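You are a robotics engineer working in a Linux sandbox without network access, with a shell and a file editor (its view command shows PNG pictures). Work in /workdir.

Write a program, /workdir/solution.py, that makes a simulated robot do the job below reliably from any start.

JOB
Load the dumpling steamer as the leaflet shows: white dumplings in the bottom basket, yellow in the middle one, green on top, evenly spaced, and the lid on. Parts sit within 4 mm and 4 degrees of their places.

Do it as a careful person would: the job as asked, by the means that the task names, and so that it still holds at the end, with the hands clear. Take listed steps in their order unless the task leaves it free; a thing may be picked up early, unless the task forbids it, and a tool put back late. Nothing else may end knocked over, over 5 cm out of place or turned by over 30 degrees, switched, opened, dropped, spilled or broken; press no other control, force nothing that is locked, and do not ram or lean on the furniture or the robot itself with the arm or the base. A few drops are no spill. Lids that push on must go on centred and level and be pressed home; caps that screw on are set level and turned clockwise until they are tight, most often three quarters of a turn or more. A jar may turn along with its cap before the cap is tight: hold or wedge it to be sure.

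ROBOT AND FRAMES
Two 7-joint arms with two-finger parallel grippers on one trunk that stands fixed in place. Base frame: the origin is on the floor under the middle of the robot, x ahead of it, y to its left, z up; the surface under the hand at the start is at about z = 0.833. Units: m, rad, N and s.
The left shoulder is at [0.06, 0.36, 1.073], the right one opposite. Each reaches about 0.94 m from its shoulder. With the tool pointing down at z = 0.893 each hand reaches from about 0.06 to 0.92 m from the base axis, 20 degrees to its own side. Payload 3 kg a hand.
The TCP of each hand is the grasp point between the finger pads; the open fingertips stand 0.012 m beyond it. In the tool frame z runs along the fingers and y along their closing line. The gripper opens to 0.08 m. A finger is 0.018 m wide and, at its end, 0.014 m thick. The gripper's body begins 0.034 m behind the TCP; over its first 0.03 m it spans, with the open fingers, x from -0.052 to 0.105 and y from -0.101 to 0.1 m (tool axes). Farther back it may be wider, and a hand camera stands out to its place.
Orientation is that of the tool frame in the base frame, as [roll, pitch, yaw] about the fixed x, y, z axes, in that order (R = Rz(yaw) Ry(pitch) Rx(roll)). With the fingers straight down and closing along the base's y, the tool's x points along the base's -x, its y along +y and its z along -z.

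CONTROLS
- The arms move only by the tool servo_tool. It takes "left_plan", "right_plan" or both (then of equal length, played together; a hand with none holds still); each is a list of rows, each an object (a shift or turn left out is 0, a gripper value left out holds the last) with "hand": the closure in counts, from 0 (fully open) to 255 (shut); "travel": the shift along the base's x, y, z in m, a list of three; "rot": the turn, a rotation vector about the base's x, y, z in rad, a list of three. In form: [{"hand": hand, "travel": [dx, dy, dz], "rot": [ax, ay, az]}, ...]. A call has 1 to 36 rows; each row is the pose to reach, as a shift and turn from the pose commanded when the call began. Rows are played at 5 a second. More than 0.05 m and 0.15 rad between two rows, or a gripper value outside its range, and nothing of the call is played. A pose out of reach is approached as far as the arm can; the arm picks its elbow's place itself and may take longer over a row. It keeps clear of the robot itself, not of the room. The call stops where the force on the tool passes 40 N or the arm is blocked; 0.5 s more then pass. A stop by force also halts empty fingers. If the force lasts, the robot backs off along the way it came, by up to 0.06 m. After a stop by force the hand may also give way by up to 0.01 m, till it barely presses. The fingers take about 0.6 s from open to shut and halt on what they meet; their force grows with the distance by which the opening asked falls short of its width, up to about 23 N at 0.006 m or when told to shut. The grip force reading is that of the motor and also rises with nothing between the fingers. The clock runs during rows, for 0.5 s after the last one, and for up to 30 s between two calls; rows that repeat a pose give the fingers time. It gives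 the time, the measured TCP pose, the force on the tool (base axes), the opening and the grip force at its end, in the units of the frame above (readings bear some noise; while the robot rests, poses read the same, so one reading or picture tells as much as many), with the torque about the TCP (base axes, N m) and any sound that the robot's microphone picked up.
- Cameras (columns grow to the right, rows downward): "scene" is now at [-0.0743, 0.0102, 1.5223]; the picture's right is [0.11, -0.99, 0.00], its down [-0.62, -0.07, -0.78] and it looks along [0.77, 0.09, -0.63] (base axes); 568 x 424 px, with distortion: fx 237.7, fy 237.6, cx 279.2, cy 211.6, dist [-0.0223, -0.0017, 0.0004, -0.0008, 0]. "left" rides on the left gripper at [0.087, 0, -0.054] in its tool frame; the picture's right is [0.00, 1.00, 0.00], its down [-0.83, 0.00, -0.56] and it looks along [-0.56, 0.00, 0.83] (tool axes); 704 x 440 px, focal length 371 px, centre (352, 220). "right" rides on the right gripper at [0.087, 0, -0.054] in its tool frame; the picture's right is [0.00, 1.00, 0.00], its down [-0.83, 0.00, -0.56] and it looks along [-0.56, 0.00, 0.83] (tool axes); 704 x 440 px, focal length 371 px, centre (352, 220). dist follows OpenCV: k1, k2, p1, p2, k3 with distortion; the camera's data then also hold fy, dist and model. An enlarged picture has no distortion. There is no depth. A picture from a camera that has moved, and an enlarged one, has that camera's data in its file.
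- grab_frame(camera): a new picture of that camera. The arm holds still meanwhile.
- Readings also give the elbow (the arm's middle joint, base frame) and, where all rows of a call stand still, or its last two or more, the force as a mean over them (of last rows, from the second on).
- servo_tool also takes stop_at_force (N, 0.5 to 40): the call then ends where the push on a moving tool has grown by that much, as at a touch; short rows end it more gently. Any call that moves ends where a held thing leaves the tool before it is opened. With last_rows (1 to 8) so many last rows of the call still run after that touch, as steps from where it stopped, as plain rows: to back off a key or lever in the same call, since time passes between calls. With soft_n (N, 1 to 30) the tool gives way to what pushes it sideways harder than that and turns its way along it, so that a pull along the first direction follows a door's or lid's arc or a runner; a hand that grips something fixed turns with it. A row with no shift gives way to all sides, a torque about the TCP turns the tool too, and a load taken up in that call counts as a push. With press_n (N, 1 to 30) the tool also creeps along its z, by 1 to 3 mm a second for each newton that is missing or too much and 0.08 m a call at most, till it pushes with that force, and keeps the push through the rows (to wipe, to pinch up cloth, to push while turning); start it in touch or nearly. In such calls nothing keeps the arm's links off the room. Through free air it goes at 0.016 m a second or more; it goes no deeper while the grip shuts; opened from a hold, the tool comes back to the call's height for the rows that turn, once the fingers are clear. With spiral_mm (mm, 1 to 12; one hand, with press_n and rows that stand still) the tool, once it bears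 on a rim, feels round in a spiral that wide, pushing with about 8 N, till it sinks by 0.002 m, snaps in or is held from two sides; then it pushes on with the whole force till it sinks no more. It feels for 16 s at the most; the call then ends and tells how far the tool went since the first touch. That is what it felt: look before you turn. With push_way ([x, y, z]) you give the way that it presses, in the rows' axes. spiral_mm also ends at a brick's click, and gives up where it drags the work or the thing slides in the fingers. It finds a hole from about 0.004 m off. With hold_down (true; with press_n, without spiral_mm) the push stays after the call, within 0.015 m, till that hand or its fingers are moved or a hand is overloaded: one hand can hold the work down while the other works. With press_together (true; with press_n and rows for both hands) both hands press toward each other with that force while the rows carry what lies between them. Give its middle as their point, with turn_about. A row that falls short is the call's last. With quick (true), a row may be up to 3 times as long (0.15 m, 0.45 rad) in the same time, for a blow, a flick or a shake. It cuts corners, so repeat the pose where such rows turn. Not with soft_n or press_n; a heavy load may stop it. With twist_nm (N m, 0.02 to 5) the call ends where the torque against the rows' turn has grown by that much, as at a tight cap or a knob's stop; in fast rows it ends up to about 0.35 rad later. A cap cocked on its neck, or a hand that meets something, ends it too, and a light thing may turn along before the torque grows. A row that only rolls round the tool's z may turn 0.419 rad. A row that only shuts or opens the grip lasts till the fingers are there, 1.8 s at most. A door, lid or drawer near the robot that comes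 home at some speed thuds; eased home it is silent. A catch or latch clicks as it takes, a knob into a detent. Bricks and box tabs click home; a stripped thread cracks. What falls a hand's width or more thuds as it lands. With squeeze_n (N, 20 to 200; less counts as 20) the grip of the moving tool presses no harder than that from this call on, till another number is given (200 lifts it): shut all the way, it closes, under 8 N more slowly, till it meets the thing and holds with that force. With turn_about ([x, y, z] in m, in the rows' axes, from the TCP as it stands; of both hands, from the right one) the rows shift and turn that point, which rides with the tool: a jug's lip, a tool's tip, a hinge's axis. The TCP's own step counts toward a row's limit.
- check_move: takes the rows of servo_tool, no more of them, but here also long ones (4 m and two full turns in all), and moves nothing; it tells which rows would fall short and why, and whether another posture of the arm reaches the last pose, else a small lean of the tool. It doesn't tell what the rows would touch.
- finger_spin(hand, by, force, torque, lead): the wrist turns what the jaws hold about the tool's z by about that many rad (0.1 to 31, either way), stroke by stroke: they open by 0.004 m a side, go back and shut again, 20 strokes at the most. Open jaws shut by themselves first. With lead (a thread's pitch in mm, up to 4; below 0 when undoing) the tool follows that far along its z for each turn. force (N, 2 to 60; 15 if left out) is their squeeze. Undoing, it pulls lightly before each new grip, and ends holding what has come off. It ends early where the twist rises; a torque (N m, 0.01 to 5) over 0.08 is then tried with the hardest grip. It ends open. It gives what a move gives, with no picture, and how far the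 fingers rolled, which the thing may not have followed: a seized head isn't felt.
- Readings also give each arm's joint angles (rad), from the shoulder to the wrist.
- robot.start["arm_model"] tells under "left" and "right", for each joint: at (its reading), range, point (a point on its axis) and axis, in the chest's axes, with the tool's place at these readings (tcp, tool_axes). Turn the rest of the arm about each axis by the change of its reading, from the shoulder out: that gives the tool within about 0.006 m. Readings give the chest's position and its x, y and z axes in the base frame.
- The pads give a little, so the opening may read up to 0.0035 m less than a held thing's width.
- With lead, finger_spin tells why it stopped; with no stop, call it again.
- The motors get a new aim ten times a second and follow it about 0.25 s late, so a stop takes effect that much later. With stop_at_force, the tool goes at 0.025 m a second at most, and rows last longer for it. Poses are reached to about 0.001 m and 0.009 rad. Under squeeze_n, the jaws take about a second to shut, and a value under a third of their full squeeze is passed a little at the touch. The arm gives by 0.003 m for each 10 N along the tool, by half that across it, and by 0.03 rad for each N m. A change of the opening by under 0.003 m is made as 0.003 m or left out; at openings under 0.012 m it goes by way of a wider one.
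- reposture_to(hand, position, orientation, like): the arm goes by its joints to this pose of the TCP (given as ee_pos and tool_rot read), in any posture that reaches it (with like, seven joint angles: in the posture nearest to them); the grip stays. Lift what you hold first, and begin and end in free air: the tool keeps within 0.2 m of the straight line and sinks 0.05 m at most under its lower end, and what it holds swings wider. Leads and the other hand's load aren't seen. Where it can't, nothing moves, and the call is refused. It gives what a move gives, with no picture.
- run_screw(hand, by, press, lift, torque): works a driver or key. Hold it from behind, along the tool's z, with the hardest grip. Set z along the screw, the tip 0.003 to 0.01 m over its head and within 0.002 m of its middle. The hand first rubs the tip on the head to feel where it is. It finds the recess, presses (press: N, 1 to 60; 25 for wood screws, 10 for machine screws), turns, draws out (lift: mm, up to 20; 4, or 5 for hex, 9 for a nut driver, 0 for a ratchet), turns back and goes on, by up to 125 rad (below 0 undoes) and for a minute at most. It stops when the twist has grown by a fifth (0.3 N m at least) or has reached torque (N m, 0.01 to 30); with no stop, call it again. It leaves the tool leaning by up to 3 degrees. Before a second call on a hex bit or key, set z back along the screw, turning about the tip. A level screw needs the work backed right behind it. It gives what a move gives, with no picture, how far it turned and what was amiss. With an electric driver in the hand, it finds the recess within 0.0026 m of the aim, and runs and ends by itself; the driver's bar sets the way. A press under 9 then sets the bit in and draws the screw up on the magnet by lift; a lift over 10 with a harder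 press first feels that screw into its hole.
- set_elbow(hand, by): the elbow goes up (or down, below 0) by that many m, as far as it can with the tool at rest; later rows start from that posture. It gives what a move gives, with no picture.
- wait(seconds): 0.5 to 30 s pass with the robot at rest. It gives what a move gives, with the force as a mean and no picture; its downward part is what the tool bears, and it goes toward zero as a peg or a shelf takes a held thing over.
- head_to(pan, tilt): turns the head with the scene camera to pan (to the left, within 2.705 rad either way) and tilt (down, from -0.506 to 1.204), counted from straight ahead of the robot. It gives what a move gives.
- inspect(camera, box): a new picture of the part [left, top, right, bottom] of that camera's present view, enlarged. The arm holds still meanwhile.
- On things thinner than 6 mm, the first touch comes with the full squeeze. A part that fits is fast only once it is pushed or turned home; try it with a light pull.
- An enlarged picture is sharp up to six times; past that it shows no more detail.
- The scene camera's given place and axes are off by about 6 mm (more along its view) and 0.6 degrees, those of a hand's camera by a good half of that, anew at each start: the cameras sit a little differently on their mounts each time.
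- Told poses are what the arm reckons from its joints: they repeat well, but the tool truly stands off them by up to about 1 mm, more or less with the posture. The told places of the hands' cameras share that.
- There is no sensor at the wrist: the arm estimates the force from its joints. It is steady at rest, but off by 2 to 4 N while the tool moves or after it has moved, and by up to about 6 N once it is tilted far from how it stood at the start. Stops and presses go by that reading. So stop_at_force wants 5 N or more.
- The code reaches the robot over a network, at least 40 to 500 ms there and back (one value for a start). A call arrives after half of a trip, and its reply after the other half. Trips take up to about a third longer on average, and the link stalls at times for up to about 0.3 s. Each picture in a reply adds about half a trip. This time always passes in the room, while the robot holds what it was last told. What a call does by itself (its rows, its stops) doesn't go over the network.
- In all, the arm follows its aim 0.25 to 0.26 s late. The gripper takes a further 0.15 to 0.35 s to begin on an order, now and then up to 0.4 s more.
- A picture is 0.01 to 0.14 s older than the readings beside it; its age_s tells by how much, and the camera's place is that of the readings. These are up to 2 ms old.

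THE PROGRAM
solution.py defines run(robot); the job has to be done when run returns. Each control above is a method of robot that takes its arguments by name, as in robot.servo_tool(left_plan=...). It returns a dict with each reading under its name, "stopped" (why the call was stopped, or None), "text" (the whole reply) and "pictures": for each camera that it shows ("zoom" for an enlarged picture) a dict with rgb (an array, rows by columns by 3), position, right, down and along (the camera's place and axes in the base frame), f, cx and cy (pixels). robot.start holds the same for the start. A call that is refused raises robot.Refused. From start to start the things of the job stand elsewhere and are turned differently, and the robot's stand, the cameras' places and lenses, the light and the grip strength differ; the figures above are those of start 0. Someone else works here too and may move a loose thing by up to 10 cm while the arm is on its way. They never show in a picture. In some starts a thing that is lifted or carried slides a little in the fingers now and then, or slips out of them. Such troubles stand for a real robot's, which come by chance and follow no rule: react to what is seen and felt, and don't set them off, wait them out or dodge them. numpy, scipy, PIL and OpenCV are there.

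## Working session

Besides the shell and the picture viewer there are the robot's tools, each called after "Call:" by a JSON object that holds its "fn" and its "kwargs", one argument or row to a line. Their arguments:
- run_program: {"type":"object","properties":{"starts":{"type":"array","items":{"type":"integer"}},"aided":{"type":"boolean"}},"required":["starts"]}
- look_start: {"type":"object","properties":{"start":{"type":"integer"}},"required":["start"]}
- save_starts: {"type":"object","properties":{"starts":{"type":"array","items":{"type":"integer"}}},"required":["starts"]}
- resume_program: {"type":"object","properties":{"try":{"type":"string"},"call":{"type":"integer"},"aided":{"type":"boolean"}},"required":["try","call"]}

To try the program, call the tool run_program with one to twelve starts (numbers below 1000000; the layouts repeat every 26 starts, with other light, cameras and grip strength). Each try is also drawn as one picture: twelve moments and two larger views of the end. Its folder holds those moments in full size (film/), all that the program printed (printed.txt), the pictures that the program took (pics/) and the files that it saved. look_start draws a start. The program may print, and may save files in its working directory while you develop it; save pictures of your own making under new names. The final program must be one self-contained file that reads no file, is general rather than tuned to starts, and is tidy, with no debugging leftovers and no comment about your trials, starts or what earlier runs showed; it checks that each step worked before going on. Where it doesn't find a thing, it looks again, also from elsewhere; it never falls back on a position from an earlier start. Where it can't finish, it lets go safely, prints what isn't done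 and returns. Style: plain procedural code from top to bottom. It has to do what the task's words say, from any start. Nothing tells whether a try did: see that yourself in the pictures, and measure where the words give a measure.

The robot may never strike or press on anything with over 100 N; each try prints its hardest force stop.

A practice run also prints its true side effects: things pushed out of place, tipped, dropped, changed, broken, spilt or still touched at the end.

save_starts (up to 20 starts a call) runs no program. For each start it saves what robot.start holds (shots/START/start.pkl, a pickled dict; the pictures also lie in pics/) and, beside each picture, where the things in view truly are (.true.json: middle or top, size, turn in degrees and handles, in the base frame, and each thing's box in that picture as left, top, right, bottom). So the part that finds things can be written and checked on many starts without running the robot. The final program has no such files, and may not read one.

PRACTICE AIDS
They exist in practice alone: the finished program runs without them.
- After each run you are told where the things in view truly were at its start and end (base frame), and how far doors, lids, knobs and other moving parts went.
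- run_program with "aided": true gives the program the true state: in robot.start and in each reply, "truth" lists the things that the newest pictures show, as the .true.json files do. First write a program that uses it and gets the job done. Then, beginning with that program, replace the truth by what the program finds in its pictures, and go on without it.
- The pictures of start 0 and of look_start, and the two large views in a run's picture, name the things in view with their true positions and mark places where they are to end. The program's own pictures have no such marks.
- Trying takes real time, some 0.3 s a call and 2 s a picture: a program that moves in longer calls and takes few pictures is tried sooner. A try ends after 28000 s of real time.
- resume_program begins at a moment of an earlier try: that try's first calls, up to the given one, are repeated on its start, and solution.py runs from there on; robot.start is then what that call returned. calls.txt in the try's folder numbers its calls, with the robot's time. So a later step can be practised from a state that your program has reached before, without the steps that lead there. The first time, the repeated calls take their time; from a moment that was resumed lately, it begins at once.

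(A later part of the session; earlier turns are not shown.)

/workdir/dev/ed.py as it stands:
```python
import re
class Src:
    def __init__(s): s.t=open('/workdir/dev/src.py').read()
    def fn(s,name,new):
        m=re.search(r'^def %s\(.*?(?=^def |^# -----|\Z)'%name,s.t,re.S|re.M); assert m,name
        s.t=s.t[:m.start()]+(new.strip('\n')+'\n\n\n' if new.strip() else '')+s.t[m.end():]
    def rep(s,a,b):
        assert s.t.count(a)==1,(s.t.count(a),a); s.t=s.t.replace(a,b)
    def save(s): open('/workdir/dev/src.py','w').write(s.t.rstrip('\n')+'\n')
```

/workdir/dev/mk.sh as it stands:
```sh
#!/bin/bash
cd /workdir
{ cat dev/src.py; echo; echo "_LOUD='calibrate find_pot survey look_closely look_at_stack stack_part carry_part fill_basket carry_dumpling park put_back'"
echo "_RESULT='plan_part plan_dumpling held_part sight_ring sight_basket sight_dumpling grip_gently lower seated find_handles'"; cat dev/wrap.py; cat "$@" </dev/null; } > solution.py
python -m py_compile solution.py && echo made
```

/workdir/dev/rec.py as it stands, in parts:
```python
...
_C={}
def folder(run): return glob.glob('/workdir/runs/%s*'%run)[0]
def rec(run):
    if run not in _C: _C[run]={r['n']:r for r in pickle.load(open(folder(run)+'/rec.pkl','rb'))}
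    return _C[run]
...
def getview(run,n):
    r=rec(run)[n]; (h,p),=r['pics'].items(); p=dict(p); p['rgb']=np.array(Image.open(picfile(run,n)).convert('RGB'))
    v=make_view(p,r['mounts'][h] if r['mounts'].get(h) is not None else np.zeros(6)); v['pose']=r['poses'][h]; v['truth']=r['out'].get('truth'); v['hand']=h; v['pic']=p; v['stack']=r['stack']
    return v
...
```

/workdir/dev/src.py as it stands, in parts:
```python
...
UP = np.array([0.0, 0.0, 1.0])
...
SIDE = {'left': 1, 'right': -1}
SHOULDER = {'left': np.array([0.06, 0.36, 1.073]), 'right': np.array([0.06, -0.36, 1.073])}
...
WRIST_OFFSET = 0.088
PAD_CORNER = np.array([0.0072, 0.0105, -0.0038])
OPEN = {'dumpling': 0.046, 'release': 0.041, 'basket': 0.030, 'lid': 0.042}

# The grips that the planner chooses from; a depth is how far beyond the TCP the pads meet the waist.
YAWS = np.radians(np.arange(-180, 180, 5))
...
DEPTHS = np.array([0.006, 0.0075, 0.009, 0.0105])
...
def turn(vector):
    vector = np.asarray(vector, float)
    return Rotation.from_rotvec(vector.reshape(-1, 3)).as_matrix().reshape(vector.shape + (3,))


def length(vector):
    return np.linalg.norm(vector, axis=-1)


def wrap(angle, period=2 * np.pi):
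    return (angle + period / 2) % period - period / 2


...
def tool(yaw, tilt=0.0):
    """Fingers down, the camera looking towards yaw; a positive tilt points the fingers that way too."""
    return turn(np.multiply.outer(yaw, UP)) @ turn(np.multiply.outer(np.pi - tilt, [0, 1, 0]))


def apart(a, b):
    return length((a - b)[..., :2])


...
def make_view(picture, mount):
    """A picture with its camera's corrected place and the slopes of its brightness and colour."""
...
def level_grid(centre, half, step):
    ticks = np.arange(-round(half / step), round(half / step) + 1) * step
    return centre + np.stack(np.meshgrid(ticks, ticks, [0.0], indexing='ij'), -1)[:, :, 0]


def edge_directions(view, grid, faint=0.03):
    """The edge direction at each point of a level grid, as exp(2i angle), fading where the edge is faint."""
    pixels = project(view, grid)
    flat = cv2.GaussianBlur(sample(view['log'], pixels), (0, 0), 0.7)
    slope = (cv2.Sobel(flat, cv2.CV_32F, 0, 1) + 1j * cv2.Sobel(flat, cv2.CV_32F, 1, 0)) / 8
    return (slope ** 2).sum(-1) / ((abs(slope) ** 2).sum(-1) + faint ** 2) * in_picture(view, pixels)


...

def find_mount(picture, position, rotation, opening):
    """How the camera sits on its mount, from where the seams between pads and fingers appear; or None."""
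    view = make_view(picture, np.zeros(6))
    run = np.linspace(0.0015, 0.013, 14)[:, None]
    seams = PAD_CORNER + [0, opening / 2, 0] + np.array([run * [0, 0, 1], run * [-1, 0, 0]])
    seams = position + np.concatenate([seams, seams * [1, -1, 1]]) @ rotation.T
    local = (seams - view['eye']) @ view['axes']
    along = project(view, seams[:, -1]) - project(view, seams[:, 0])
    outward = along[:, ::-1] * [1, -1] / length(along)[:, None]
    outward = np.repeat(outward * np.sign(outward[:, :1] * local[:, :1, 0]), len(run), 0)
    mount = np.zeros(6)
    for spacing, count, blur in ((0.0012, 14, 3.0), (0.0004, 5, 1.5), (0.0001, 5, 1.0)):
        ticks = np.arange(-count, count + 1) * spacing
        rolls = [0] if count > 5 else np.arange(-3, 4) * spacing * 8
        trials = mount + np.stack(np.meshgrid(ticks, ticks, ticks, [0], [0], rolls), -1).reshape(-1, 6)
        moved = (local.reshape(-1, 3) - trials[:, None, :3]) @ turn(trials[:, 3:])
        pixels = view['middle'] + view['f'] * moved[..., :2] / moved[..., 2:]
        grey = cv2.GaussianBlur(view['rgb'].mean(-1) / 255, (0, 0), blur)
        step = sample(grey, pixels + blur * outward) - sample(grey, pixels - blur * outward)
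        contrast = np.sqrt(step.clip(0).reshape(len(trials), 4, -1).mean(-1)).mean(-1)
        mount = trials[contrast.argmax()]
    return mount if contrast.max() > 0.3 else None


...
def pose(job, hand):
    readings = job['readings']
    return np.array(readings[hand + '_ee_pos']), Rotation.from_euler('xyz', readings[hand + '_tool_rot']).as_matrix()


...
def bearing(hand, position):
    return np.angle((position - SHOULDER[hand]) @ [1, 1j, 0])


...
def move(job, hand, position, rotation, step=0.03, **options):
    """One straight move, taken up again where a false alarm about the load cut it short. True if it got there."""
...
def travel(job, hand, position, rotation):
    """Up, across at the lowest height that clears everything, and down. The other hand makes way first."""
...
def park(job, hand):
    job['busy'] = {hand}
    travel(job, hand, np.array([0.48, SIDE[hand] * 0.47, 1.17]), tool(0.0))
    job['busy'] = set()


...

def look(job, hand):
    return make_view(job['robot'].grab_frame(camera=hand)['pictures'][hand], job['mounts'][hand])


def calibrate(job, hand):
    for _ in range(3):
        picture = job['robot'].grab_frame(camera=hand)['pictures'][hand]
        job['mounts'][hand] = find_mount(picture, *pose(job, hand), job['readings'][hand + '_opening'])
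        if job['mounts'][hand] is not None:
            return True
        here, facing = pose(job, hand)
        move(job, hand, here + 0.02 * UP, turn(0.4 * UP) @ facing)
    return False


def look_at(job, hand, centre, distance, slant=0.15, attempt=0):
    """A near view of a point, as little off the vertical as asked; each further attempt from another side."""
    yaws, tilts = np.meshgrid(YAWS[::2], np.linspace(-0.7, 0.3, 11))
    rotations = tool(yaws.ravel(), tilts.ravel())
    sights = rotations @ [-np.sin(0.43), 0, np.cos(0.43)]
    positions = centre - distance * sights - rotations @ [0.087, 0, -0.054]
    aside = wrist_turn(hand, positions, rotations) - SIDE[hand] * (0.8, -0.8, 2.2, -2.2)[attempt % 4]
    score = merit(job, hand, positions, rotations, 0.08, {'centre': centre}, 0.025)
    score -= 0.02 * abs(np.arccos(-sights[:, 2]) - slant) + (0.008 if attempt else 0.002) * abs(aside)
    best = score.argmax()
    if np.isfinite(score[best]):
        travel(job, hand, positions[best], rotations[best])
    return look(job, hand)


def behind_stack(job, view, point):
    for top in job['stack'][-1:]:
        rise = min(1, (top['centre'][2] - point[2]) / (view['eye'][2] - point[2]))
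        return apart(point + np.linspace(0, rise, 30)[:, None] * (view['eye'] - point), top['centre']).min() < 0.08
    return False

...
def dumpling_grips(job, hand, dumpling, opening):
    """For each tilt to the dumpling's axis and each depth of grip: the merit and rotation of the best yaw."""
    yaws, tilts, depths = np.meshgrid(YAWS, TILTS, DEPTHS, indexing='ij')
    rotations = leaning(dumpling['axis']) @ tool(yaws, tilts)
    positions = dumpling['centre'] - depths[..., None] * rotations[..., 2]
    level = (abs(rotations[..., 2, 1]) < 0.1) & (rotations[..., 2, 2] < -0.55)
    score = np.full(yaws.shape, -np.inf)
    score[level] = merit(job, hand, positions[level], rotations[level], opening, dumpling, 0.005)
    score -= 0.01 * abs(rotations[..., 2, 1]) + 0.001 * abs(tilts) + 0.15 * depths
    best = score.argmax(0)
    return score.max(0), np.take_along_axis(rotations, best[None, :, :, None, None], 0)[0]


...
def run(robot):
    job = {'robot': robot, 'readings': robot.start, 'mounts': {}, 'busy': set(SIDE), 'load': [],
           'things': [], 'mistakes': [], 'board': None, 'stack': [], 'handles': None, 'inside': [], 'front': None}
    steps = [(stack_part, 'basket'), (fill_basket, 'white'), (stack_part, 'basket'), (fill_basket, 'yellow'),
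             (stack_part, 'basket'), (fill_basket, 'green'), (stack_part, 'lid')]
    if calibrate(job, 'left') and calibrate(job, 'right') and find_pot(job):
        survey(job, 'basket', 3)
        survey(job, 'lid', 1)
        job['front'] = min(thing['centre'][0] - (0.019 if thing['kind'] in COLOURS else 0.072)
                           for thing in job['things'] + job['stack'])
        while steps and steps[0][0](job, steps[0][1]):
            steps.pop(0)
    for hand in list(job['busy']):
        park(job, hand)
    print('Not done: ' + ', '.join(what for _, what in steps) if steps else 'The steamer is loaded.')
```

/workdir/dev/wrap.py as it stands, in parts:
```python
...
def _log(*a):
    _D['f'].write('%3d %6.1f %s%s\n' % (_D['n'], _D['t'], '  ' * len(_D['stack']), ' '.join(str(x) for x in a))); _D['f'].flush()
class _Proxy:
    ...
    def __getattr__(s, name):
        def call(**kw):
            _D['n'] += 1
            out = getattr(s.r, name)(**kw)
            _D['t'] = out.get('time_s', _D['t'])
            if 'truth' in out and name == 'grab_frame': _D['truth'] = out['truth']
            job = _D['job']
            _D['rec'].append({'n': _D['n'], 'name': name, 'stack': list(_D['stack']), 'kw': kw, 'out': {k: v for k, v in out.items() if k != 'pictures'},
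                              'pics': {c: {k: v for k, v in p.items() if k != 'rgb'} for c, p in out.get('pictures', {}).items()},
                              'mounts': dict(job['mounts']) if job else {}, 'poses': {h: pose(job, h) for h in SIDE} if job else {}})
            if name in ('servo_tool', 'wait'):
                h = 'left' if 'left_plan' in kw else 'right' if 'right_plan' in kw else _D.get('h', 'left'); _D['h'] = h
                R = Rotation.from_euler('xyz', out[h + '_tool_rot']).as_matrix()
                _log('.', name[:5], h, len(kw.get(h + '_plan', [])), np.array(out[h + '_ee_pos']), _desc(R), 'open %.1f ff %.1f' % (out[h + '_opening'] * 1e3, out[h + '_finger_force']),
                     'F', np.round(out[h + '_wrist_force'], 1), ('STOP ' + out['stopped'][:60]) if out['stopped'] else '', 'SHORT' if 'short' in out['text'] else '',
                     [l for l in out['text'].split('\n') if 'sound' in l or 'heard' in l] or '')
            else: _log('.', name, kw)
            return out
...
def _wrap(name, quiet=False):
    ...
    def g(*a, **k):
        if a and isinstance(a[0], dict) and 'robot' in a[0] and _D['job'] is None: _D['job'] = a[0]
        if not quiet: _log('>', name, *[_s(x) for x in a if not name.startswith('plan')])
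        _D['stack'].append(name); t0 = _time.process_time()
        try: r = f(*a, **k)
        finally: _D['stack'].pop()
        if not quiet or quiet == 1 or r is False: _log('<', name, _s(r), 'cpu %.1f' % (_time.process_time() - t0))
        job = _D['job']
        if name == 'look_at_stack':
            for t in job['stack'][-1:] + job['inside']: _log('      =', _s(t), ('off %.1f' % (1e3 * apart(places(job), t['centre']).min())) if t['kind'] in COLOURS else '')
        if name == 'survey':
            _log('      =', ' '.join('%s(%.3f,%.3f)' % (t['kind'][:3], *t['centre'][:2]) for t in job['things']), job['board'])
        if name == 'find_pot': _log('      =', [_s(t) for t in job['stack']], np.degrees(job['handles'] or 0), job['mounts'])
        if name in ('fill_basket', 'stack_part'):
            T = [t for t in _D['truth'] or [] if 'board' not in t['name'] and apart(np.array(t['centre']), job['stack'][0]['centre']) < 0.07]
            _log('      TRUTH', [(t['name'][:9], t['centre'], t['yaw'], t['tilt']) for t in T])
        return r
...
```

View /tmp/m.png

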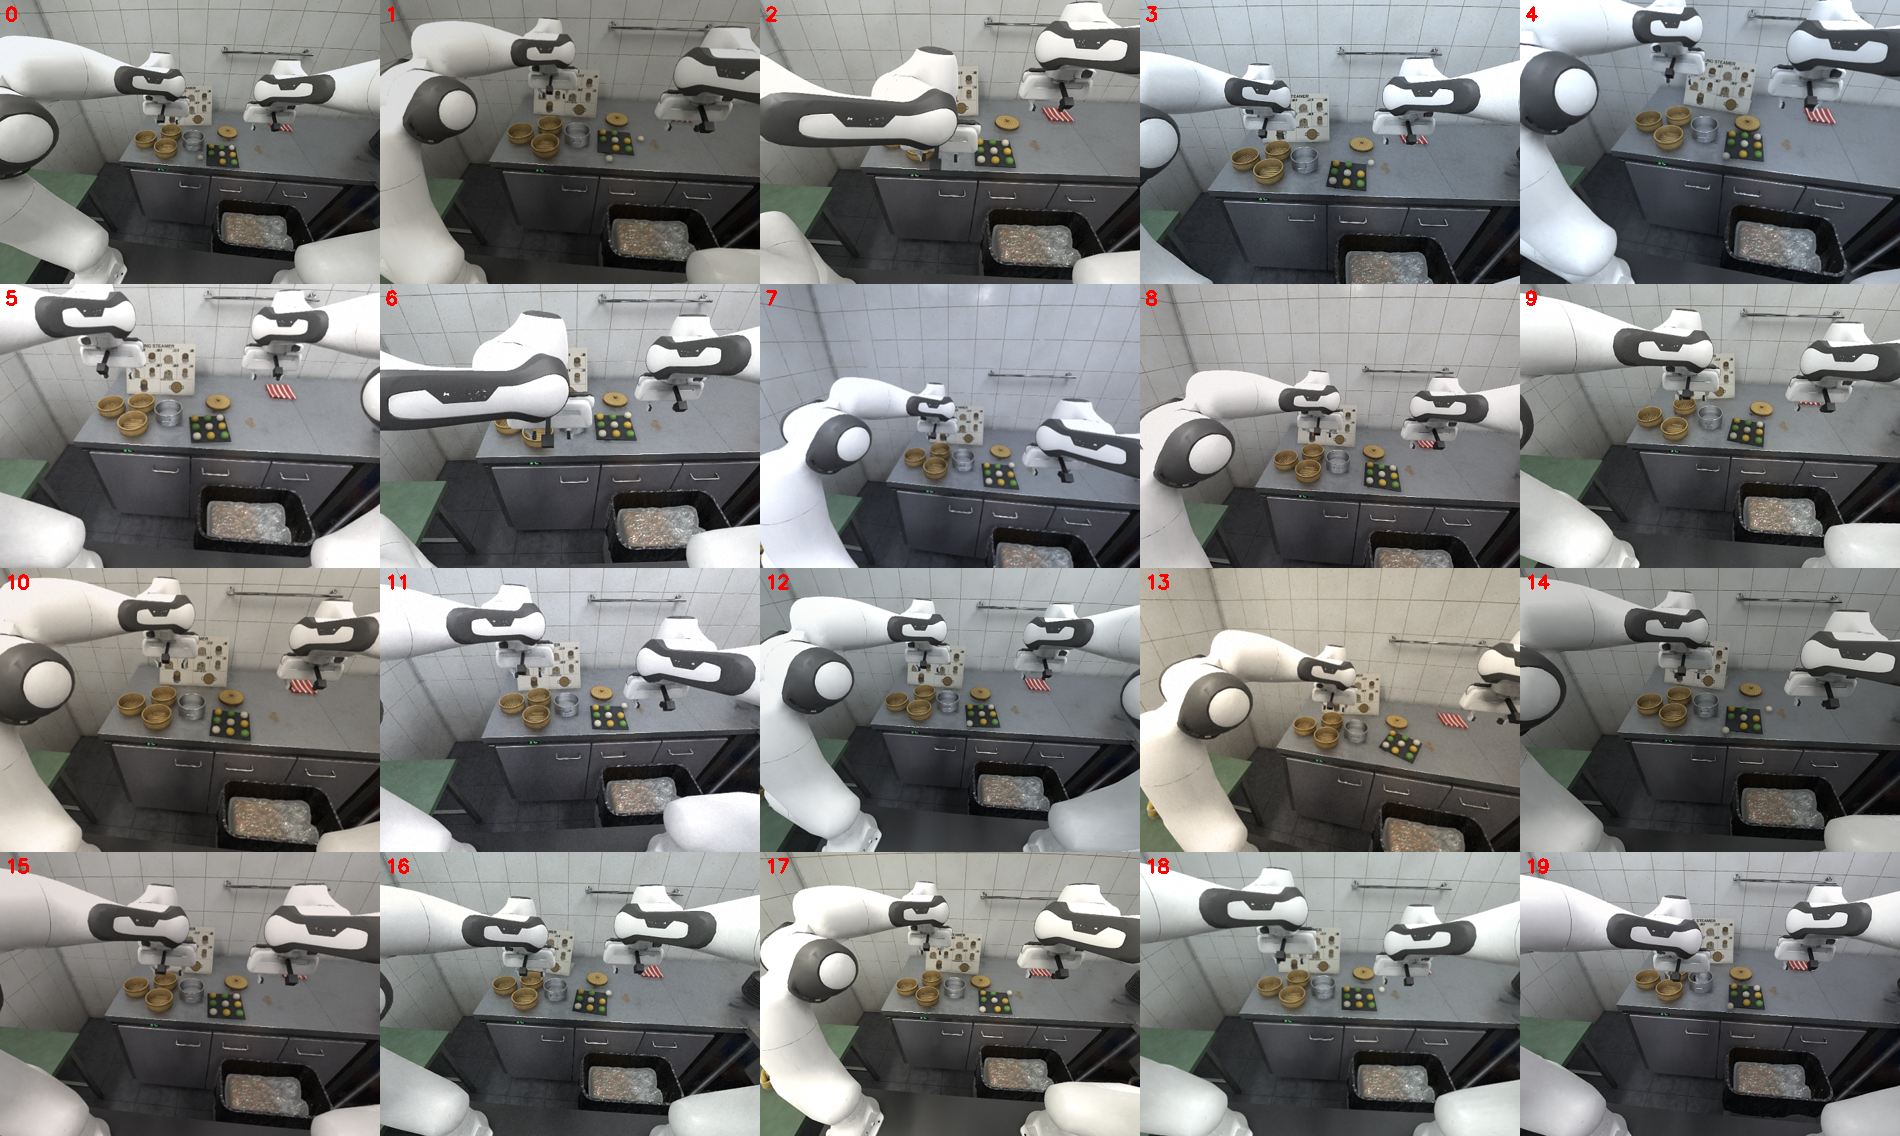

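```bash
cd /workdir/dev && export OMP_NUM_THREADS=1 OPENBLAS_NUM_THREADS=1 && cp src.py src_v2.py && cat > /tmp/e.py <<'EOF'
import sys; sys.path.insert(0,'/workdir/dev')
from ed import Src
s=Src()
s.rep("PAD_CORNER = np.array([0.0072, 0.0105, -0.0038])\n","""PAD_CORNER = np.array([0.0072, 0.0105, -0.0038])
CAMERA = np.array([0.0866, 0.0, -0.0536])
CAMERA_TILT = 0.597
""")
s.rep('''def find_mount(picture, position, rotation, opening):
    """How the camera sits on its mount, from where the seams between pads and fingers appear; or None."""
    view = make_view(picture, np.zeros(6))
''','''def find_mount(view, position, rotation, opening):
    """How the camera is shifted and rolled on its mount, from the seams between pads and fingers; or None."""
''')
s.fn('look','''
def look(job, hand):
    """A view from a hand camera. Its told place is off by a fixed shift, which shows against the tool's pose."""
    picture, camera = job['robot'].grab_frame(camera=hand)['pictures'][hand], job['cameras'][hand]
    here, facing = pose(job, hand)
    camera['shifts'].append(picture['position'] - here - facing @ CAMERA)
    return make_view({**picture, 'position': picture['position'] - np.median(camera['shifts'], 0)}, camera['mount'])
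''')
s.fn('calibrate','''
def calibrate(job, hand):
    """Finds how a camera sits on its mount by looking at the fingers."""
    for _ in range(3):
        mount = find_mount(look(job, hand), *pose(job, hand), job['readings'][hand + '_opening'])
        if mount is not None:
            job['cameras'][hand]['mount'] = mount
            return True
        here, facing = pose(job, hand)
        move(job, hand, here + 0.02 * UP, turn(0.4 * UP) @ facing)
    return False


def level_camera(job, hand):
    """Finds how a camera is tipped: things seen from one place, at two turns of the hand, have to coincide."""
    mount, step = job['cameras'][hand]['mount'], 0.0004
    for thing in sorted(job['things'], key=lambda thing: apart(thing['centre'], SHOULDER[hand]))[:3]:
        point, maps, levers = thing['centre'], [], []
        for aside in (-1.5, 1.5):
            rotation = tool(bearing(hand, point) + SIDE[hand] * (aside - np.pi / 4), -CAMERA_TILT)
            travel(job, hand, point + 0.33 * UP - rotation @ CAMERA, rotation)
            view, (here, facing) = look(job, hand), pose(job, hand)
            maps.append(abs(edge_directions(view, level_grid(point, 0.09, step))).astype(np.float32))
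            levers.append(np.cross(view['axes'].T[:2], point - here)[:, :2].T)
        match = cv2.matchTemplate(maps[0], maps[1][25:-25, 25:-25], cv2.TM_CCOEFF_NORMED)
        shift = (np.array(np.unravel_index(match.argmax(), match.shape)) - 25) * step
        if match.max() > 0.6 and length(shift) < 0.009:
            tip = np.r_[np.linalg.lstsq(levers[1] - levers[0], shift, rcond=0.1)[0], 0]
            mount += np.r_[np.cross(tip, view['axes'].T @ facing @ CAMERA), tip]
            return
''')
s.rep("rotations @ [0.087, 0, -0.054]","rotations @ CAMERA")
s.rep("np.array([0.48, SIDE[hand] * 0.47, 1.17])","np.array([0.44, SIDE[hand] * 0.6, 1.17])")
s.rep("'mounts': {}, 'busy': set(SIDE), 'load': [],\n","'busy': set(SIDE), 'load': [],\n           'cameras': {hand: {'shifts': [], 'mount': np.zeros(6)} for hand in SIDE},\n")
s.rep("        job['front'] = min(","        level_camera(job, 'right')\n        level_camera(job, 'left')\n        job['front'] = min(")
s.rep("opening, dumpling, 0.005)\n    score -= 0.01 * abs(rotations[..., 2, 1]) + 0.001 * abs(tilts) + 0.15 * depths","opening, dumpling, 0.004)\n    score -= 0.01 * abs(rotations[..., 2, 1]) + 0.001 * abs(tilts) + 30 * (depths - DEPTHS[0]) ** 2")
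s.save()
w=open('/workdir/dev/wrap.py').read()
w=w.replace("'mounts': dict(job['mounts']) if job else {}","'cams': {h: (c['mount'].copy(), list(c['shifts'])) for h, c in job['cameras'].items()} if job else {}")
w=w.replace("np.degrees(job['handles'] or 0), job['mounts'])","np.degrees(job['handles'] or 0))\n        if name in ('calibrate', 'level_camera'): _log('      =', job['cameras'][a[1]]['mount'] * 1e3)")
open('/workdir/dev/wrap.py','w').write(w)
m=open('/workdir/dev/mk.sh').read().replace("'calibrate find_pot","'calibrate level_camera find_pot"); open('/workdir/dev/mk.sh','w').write(m)
r=open('/workdir/dev/rec.py').read()
r=r.replace("    v=make_view(p,r['mounts'][h] if r['mounts'].get(h) is not None else np.zeros(6));","""    if 'cams' in r:
        m,sh=r['cams'][h]; p['position']=p['position']-np.median(sh+[p['position']-r['poses'][h][0]-r['poses'][h][1]@CAMERA],0)
    else: m=r['mounts'][h] if r['mounts'].get(h) is not None else np.zeros(6)
    v=make_view(p,m);""")
r=r.replace("def folder(run): return glob.glob('/workdir/runs/%s*'%run)[0]","def folder(run): return glob.glob('/workdir/runs/%s'%(run.replace('_','_start') if '_' in run else run+'*'))[0]")
open('/workdir/dev/rec.py','w').write(r)
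EOF
python /tmp/e.py && ./mk.sh
```

```text
made
```

Call:
{"fn": "run_program", "kwargs": {
  "starts": [0,3,11,16],
  "aided": true
}}

```text
start 0: the program ran to its end; ended at 817 s after 400 calls; force stops 0; side effects: none; picture: runs/017_start0/film.png
truly, at the start (base frame, m): bamboo basket middle [0.665, 0.23, 0.861], turned -90.0 degrees; white dumpling middle [0.625, 0.011, 0.847], turned 100.0 degrees; white dumpling middle [0.666, -0.122, 0.855], turned -50.0 degrees; white dumpling middle [0.732, -0.188, 0.855], turned -10.0 degrees; bamboo basket middle [0.84, 0.23, 0.861], turned -55.0 degrees; yellow dumpling middle [0.6, -0.122, 0.855], turned -90.0 degrees; yellow dumpling middle [0.666, -0.188, 0.855], turned -50.0 degrees; yellow dumpling middle [0.732, -0.056, 0.855], turned -10.0 degrees; bamboo basket middle [0.743, 0.385, 0.861], turned -22.0 degrees; green dumpling middle [0.6, -0.188, 0.855], turned -90.0 degrees; green dumpling middle [0.666, -0.056, 0.855], turned -50.0 degrees; green dumpling middle [0.732, -0.122, 0.855], turned -10.0 degrees; bamboo lid middle [0.912, -0.176, 0.854], turned 155.0 degrees; dumpling board middle [0.666, -0.122, 0.837], turned -90.0 degrees; steamer pot middle [0.76, 0.065, 0.868], turned 0.0 degrees
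truly, at the end (base frame, m): bamboo basket middle [0.76, 0.064, 0.924], turned 0.0 degrees; bamboo basket middle [0.76, 0.064, 0.973], turned 0.0 degrees; yellow dumpling middle [0.76, 0.099, 0.97], turned -139.0 degrees; yellow dumpling middle [0.79, 0.048, 0.97], turned -35.0 degrees; bamboo basket middle [0.761, 0.065, 1.022], turned 1.0 degrees; green dumpling middle [0.76, 0.101, 1.019], turned -64.0 degrees; green dumpling middle [0.731, 0.048, 1.019], turned 59.0 degrees; green dumpling middle [0.79, 0.048, 1.019], turned -10.0 degrees; bamboo lid middle [0.759, 0.065, 1.064], turned -180.0 degrees
The steamer is loaded.
calls 400 time 816.6 cpu 44

start 3: the program ran to its end; ended at 873 s after 447 calls; force stops 0; side effects: none; picture: runs/017_start3/film.png
truly, at the start (base frame, m): bamboo basket middle [0.665, 0.33, 0.861], turned -90.0 degrees; white dumpling middle [0.628, 0.012, 0.855], turned -96.0 degrees; white dumpling middle [0.686, -0.061, 0.855], turned -56.0 degrees; white dumpling middle [0.78, -0.191, 0.847], turned 165.0 degrees; bamboo basket middle [0.84, 0.33, 0.861], turned -55.0 degrees; yellow dumpling middle [0.621, -0.053, 0.855], turned -96.0 degrees; yellow dumpling middle [0.679, -0.126, 0.855], turned -56.0 degrees; yellow dumpling middle [0.759, -0.002, 0.855], turned -16.0 degrees; bamboo basket middle [0.758, 0.484, 0.861], turned -21.0 degrees; green dumpling middle [0.613, -0.119, 0.855], turned -96.0 degrees; green dumpling middle [0.694, 0.005, 0.855], turned -56.0 degrees; green dumpling middle [0.752, -0.068, 0.855], turned -16.0 degrees; bamboo lid middle [0.949, -0.155, 0.854], turned -62.0 degrees; steamer pot middle [0.76, 0.165, 0.868], turned 0.0 degrees; dumpling board middle [0.686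, -0.061, 0.837], turned -96.0 degrees
truly, at the end (base frame, m): bamboo basket middle [0.76, 0.165, 0.924], turned 0.0 degrees; bamboo basket middle [0.759, 0.166, 0.973], turned 2.0 degrees; yellow dumpling middle [0.789, 0.148, 0.97], turned -46.0 degrees; yellow dumpling middle [0.73, 0.148, 0.97], turned 144.0 degrees; bamboo basket middle [0.758, 0.166, 1.022], turned -1.0 degrees; green dumpling middle [0.758, 0.2, 1.019], turned -146.0 degrees; green dumpling middle [0.729, 0.149, 1.019], turned 29.0 degrees; green dumpling middle [0.788, 0.149, 1.019], turned -17.0 degrees; bamboo lid middle [0.758, 0.166, 1.064], turned -90.0 degrees
truly, parts that move: middle fridge door turns from 0 (shut) to 105 (open) degrees: 0 at the start, 0 to 0 on the way, 0 at the end
The steamer is loaded.
calls 447 time 872.8 cpu 52

start 11: the program ran to its end; ended at 757 s after 446 calls; force stops 0; side effects: none; picture: runs/017_start11/film.png
truly, at the start (base frame, m): bamboo basket middle [0.665, 0.13, 0.861], turned -90.0 degrees; white dumpling middle [0.615, -0.193, 0.855], turned -94.0 degrees; white dumpling middle [0.676, -0.263, 0.855], turned -54.0 degrees; white dumpling middle [0.759, -0.377, 0.851], turned 70.0 degrees; bamboo basket middle [0.84, 0.13, 0.861], turned -55.0 degrees; yellow dumpling middle [0.61, -0.259, 0.855], turned -94.0 degrees; yellow dumpling middle [0.671, -0.329, 0.855], turned -54.0 degrees; yellow dumpling middle [0.746, -0.202, 0.855], turned -14.0 degrees; bamboo basket middle [0.789, 0.281, 0.861], turned -15.0 degrees; green dumpling middle [0.605, -0.324, 0.855], turned -94.0 degrees; green dumpling middle [0.681, -0.198, 0.855], turned -54.0 degrees; green dumpling middle [0.742, -0.268,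 0.855], turned -14.0 degrees; bamboo lid middle [0.899, -0.266, 0.854], turned 123.0 degrees; dumpling board middle [0.676, -0.263, 0.837], turned -94.0 degrees; steamer pot middle [0.76, -0.035, 0.868], turned 0.0 degrees
truly, at the end (base frame, m): bamboo basket middle [0.76, -0.034, 0.924], turned 0.0 degrees; white dumpling middle [0.789, -0.051, 0.921], turned -94.0 degrees; bamboo basket middle [0.76, -0.035, 0.973], turned 0.0 degrees; yellow dumpling middle [0.759, -0.001, 0.97], turned -9.0 degrees; yellow dumpling middle [0.788, -0.052, 0.97], turned -75.0 degrees; bamboo basket middle [0.759, -0.036, 1.022], turned 0.0 degrees; green dumpling middle [0.728, -0.053, 1.019], turned -69.0 degrees; green dumpling middle [0.788, -0.053, 1.019], turned -89.0 degrees; green dumpling middle [0.759, -0.002, 1.019], turned 66.0 degrees; bamboo lid middle [0.759, -0.035, 1.064], turned 180.0 degrees
truly, parts that move: middle fridge door turns from 0 (shut) to 105 (open) degrees: 0 at the start, 0 to 0 on the way, 0 at the end
The steamer is loaded.
calls 446 time 756.9 cpu 49

start 16: the program ran to its end; ended at 889 s after 444 calls; force stops 0; side effects: none; picture: runs/017_start16/film.png
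truly, at the start (base frame, m): bamboo basket middle [0.665, 0.28, 0.861], turned -90.0 degrees; white dumpling middle [0.641, -0.025, 0.855], turned -97.0 degrees; white dumpling middle [0.698, -0.099, 0.855], turned -57.0 degrees; white dumpling middle [0.772, -0.213, 0.852], turned -175.0 degrees; bamboo basket middle [0.84, 0.28, 0.861], turned -55.0 degrees; yellow dumpling middle [0.633, -0.091, 0.855], turned -97.0 degrees; yellow dumpling middle [0.69, -0.164, 0.855], turned -57.0 degrees; yellow dumpling middle [0.772, -0.041, 0.855], turned -17.0 degrees; bamboo basket middle [0.782, 0.437, 0.861], turned -22.0 degrees; green dumpling middle [0.625, -0.156, 0.855], turned -97.0 degrees; green dumpling middle [0.706, -0.033, 0.855], turned -57.0 degrees; green dumpling middle [0.764, -0.107, 0.855], turned -17.0 degrees; bamboo lid middle [0.922, -0.151, 0.854], turned -159.0 degrees; steamer pot middle [0.76, 0.115, 0.868], turned 0.0 degrees; dumpling board middle [0.698, -0.099, 0.837], turned -97.0 degrees
truly, at the end (base frame, m): bamboo basket middle [0.76, 0.114, 0.924], turned -1.0 degrees; bamboo basket middle [0.761, 0.114, 0.973], turned 1.0 degrees; yellow dumpling middle [0.791, 0.098, 0.97], turned -87.0 degrees; yellow dumpling middle [0.761, 0.148, 0.97], turned 43.0 degrees; bamboo basket middle [0.76, 0.114, 1.022], turned 0.0 degrees; green dumpling middle [0.76, 0.149, 1.019], turned 153.0 degrees; green dumpling middle [0.73, 0.097, 1.019], turned 43.0 degrees; green dumpling middle [0.789, 0.098, 1.019], turned -12.0 degrees; bamboo lid middle [0.759, 0.115, 1.064], turned -178.0 degrees
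The steamer is loaded.
calls 444 time 889.0 cpu 51
```

```bash
cd /workdir/dev && export OMP_NUM_THREADS=1 OPENBLAS_NUM_THREADS=1 && cat > score.py <<'EOF'
import sys,glob,re,pickle,numpy as np
def score(d):
    L=open(d+'/log.txt').read().split('\n')
    try: R=pickle.load(open(d+'/rec.pkl','rb'))
    except Exception: R=[]
    last={}
    for r in R:
        for t in r['out'].get('truth') or []:
            last[t.get('id',t['name'])]=t
    out=d.split('/')[-1].ljust(16)
    Ts=[eval(l.split('TRUTH')[1]) for l in L if 'TRUTH' in l]
    pot=[t for t in last.values() if 'pot' in t['name']]
    if pot and Ts:
        p=np.array(pot[0]['centre'][:2]); rings={}; dum={}
        for T in Ts:
            for n,c,yaw,tilt in T:
                c=np.array(c)
                if 'bamboo' in n: rings[int(round((c[2]-0.924)/0.048))]=(c,yaw,tilt)
                elif 'pot' not in n:
                    k=int(round((c[2]-0.921)/0.049)); a=int(np.round((np.degrees(np.arctan2(*(c[:2]-p)[::-1]))-90)/120))%3
                    dum[k,a]=(c,tilt,n)
        out+='rings '+' '.join('%.1f/%d'%(1e3*np.linalg.norm(c[:2]-p),abs((yaw+45)%90-45)) for k,(c,yaw,tilt) in sorted(rings.items()))+' | dump '
        for (k,a),(c,tilt,n) in sorted(dum.items()):
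            o=0.034*np.array([np.cos(np.radians(90+120*a)),np.sin(np.radians(90+120*a))]); e=1e3*np.linalg.norm(c[:2]-p-o)
            if k in rings:
                y=np.radians((rings[k][1]+45)%90-45); ob=np.array([[np.cos(y),-np.sin(y)],[np.sin(y),np.cos(y)]])@o
                e=max(e,1e3*np.linalg.norm(c[:2]-rings[k][0][:2]-ob))
            out+='%s%.1f%s '%(n[0] if a==0 else '',e,'(t%d)'%tilt if tilt>3 else '')
    cnt=lambda s:sum(s in l for l in L)
    out+='| parts %d dumps %d surveys %d short %d back %d false %d none %d tb %d'%(cnt('> carry_part'),cnt('> carry_dumpling'),cnt('> survey'),cnt('SHORT'),cnt('> put_back'),cnt('< move False'),sum(bool(re.search(r'< \w+ None',l)) and not re.search('park|carry_part|level_cam|put_back',l) for l in L),cnt('Traceback'))
    print(out)
for a in sys.argv[1:]:
    for d in sorted(glob.glob('/workdir/runs/%s*'%a),key=lambda d:int(d.split('start')[-1])): score(d)
EOF
python score.py 016 017; grep -h -A1 "< level_camera" ../runs/017*/log.txt | grep "= \["; python - <<'EOF'
from rec import *
r=rec('017_0')[1]; print(r['out']['truth'][0])
EOF
```

```text
016_start0      rings 0.0/1 2.0/1 3.2/0 3.6/0 | dump 34.0 w3.3 0.6 1.1 y4.1 4.0 1.4 g5.1 2.5 2.5 | parts 5 dumps 17 surveys 12 short 3 back 0 false 0 none 1 tb 0
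017_start0      rings 1.0/0 1.0/0 1.0/1 1.0/0 | dump 34.0 w1.0 2.1 1.1 y1.0 1.1 1.1 g2.0 1.0 0.9 | parts 4 dumps 9 surveys 10 short 0 back 0 false 0 none 0 tb 0
017_start3      rings 0.0/0 1.4/2 2.2/1 2.2/0 | dump 34.0 w1.0 1.1 1.1 y1.5 0.6 2.0 g2.2 1.8 1.8 | parts 5 dumps 10 surveys 11 short 0 back 0 false 0 none 0 tb 0
017_start11     rings 1.0/0 0.0/0 1.4/0 1.0/0 | dump 34.0 w1.4 2.5 1.1 y1.0 0.4 1.4 g1.4 2.7 1.8 | parts 4 dumps 11 surveys 13 short 0 back 1 false 1 none 2 tb 0
017_start16     rings 1.0/1 1.4/1 1.0/0 1.0/2 | dump 34.0 w1.2 2.1 1.5 y1.4 1.1 1.6 g1.0 1.1 1.1 | parts 5 dumps 10 surveys 12 short 0 back 0 false 0 none 1 tb 0
 25   47.8       = [ 0.7218 -0.9409  1.3182 -0.4393 -4.5303  2.4   ]
 33   68.2       = [ 3.812  -2.1233  0.7103 -9.9233 -3.3534  2.4   ]
 25   40.3       = [ -0.0059  -1.7697  -5.6021   2.4763  -1.0113 -10.4   ]
 33   57.4       = [ -1.0764  -2.0077  -3.8038 -11.914    4.0485   5.6   ]
 25   43.3       = [-1.3613 -1.4194 -2.5435 -1.2828 -6.8629 -7.2   ]
 33   62.8       = [ 4.8262  1.5293 -1.0259 -1.8343 -4.5808  4.    ]
 25   48.0       = [ 1.6183  3.4765 -5.1235  2.9728  5.179   2.4   ]
 33   69.4       = [-2.2943  2.883   1.852  -1.2575 -1.136   0.8   ]
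{'name': 'bamboo basket', 'centre': [0.665, 0.23, 0.861], 'size': [0.144, 0.144, 0.056], 'yaw': -90.0, 'tilt': 0, 'foot_top_z': [0.833, 0.889]}
```

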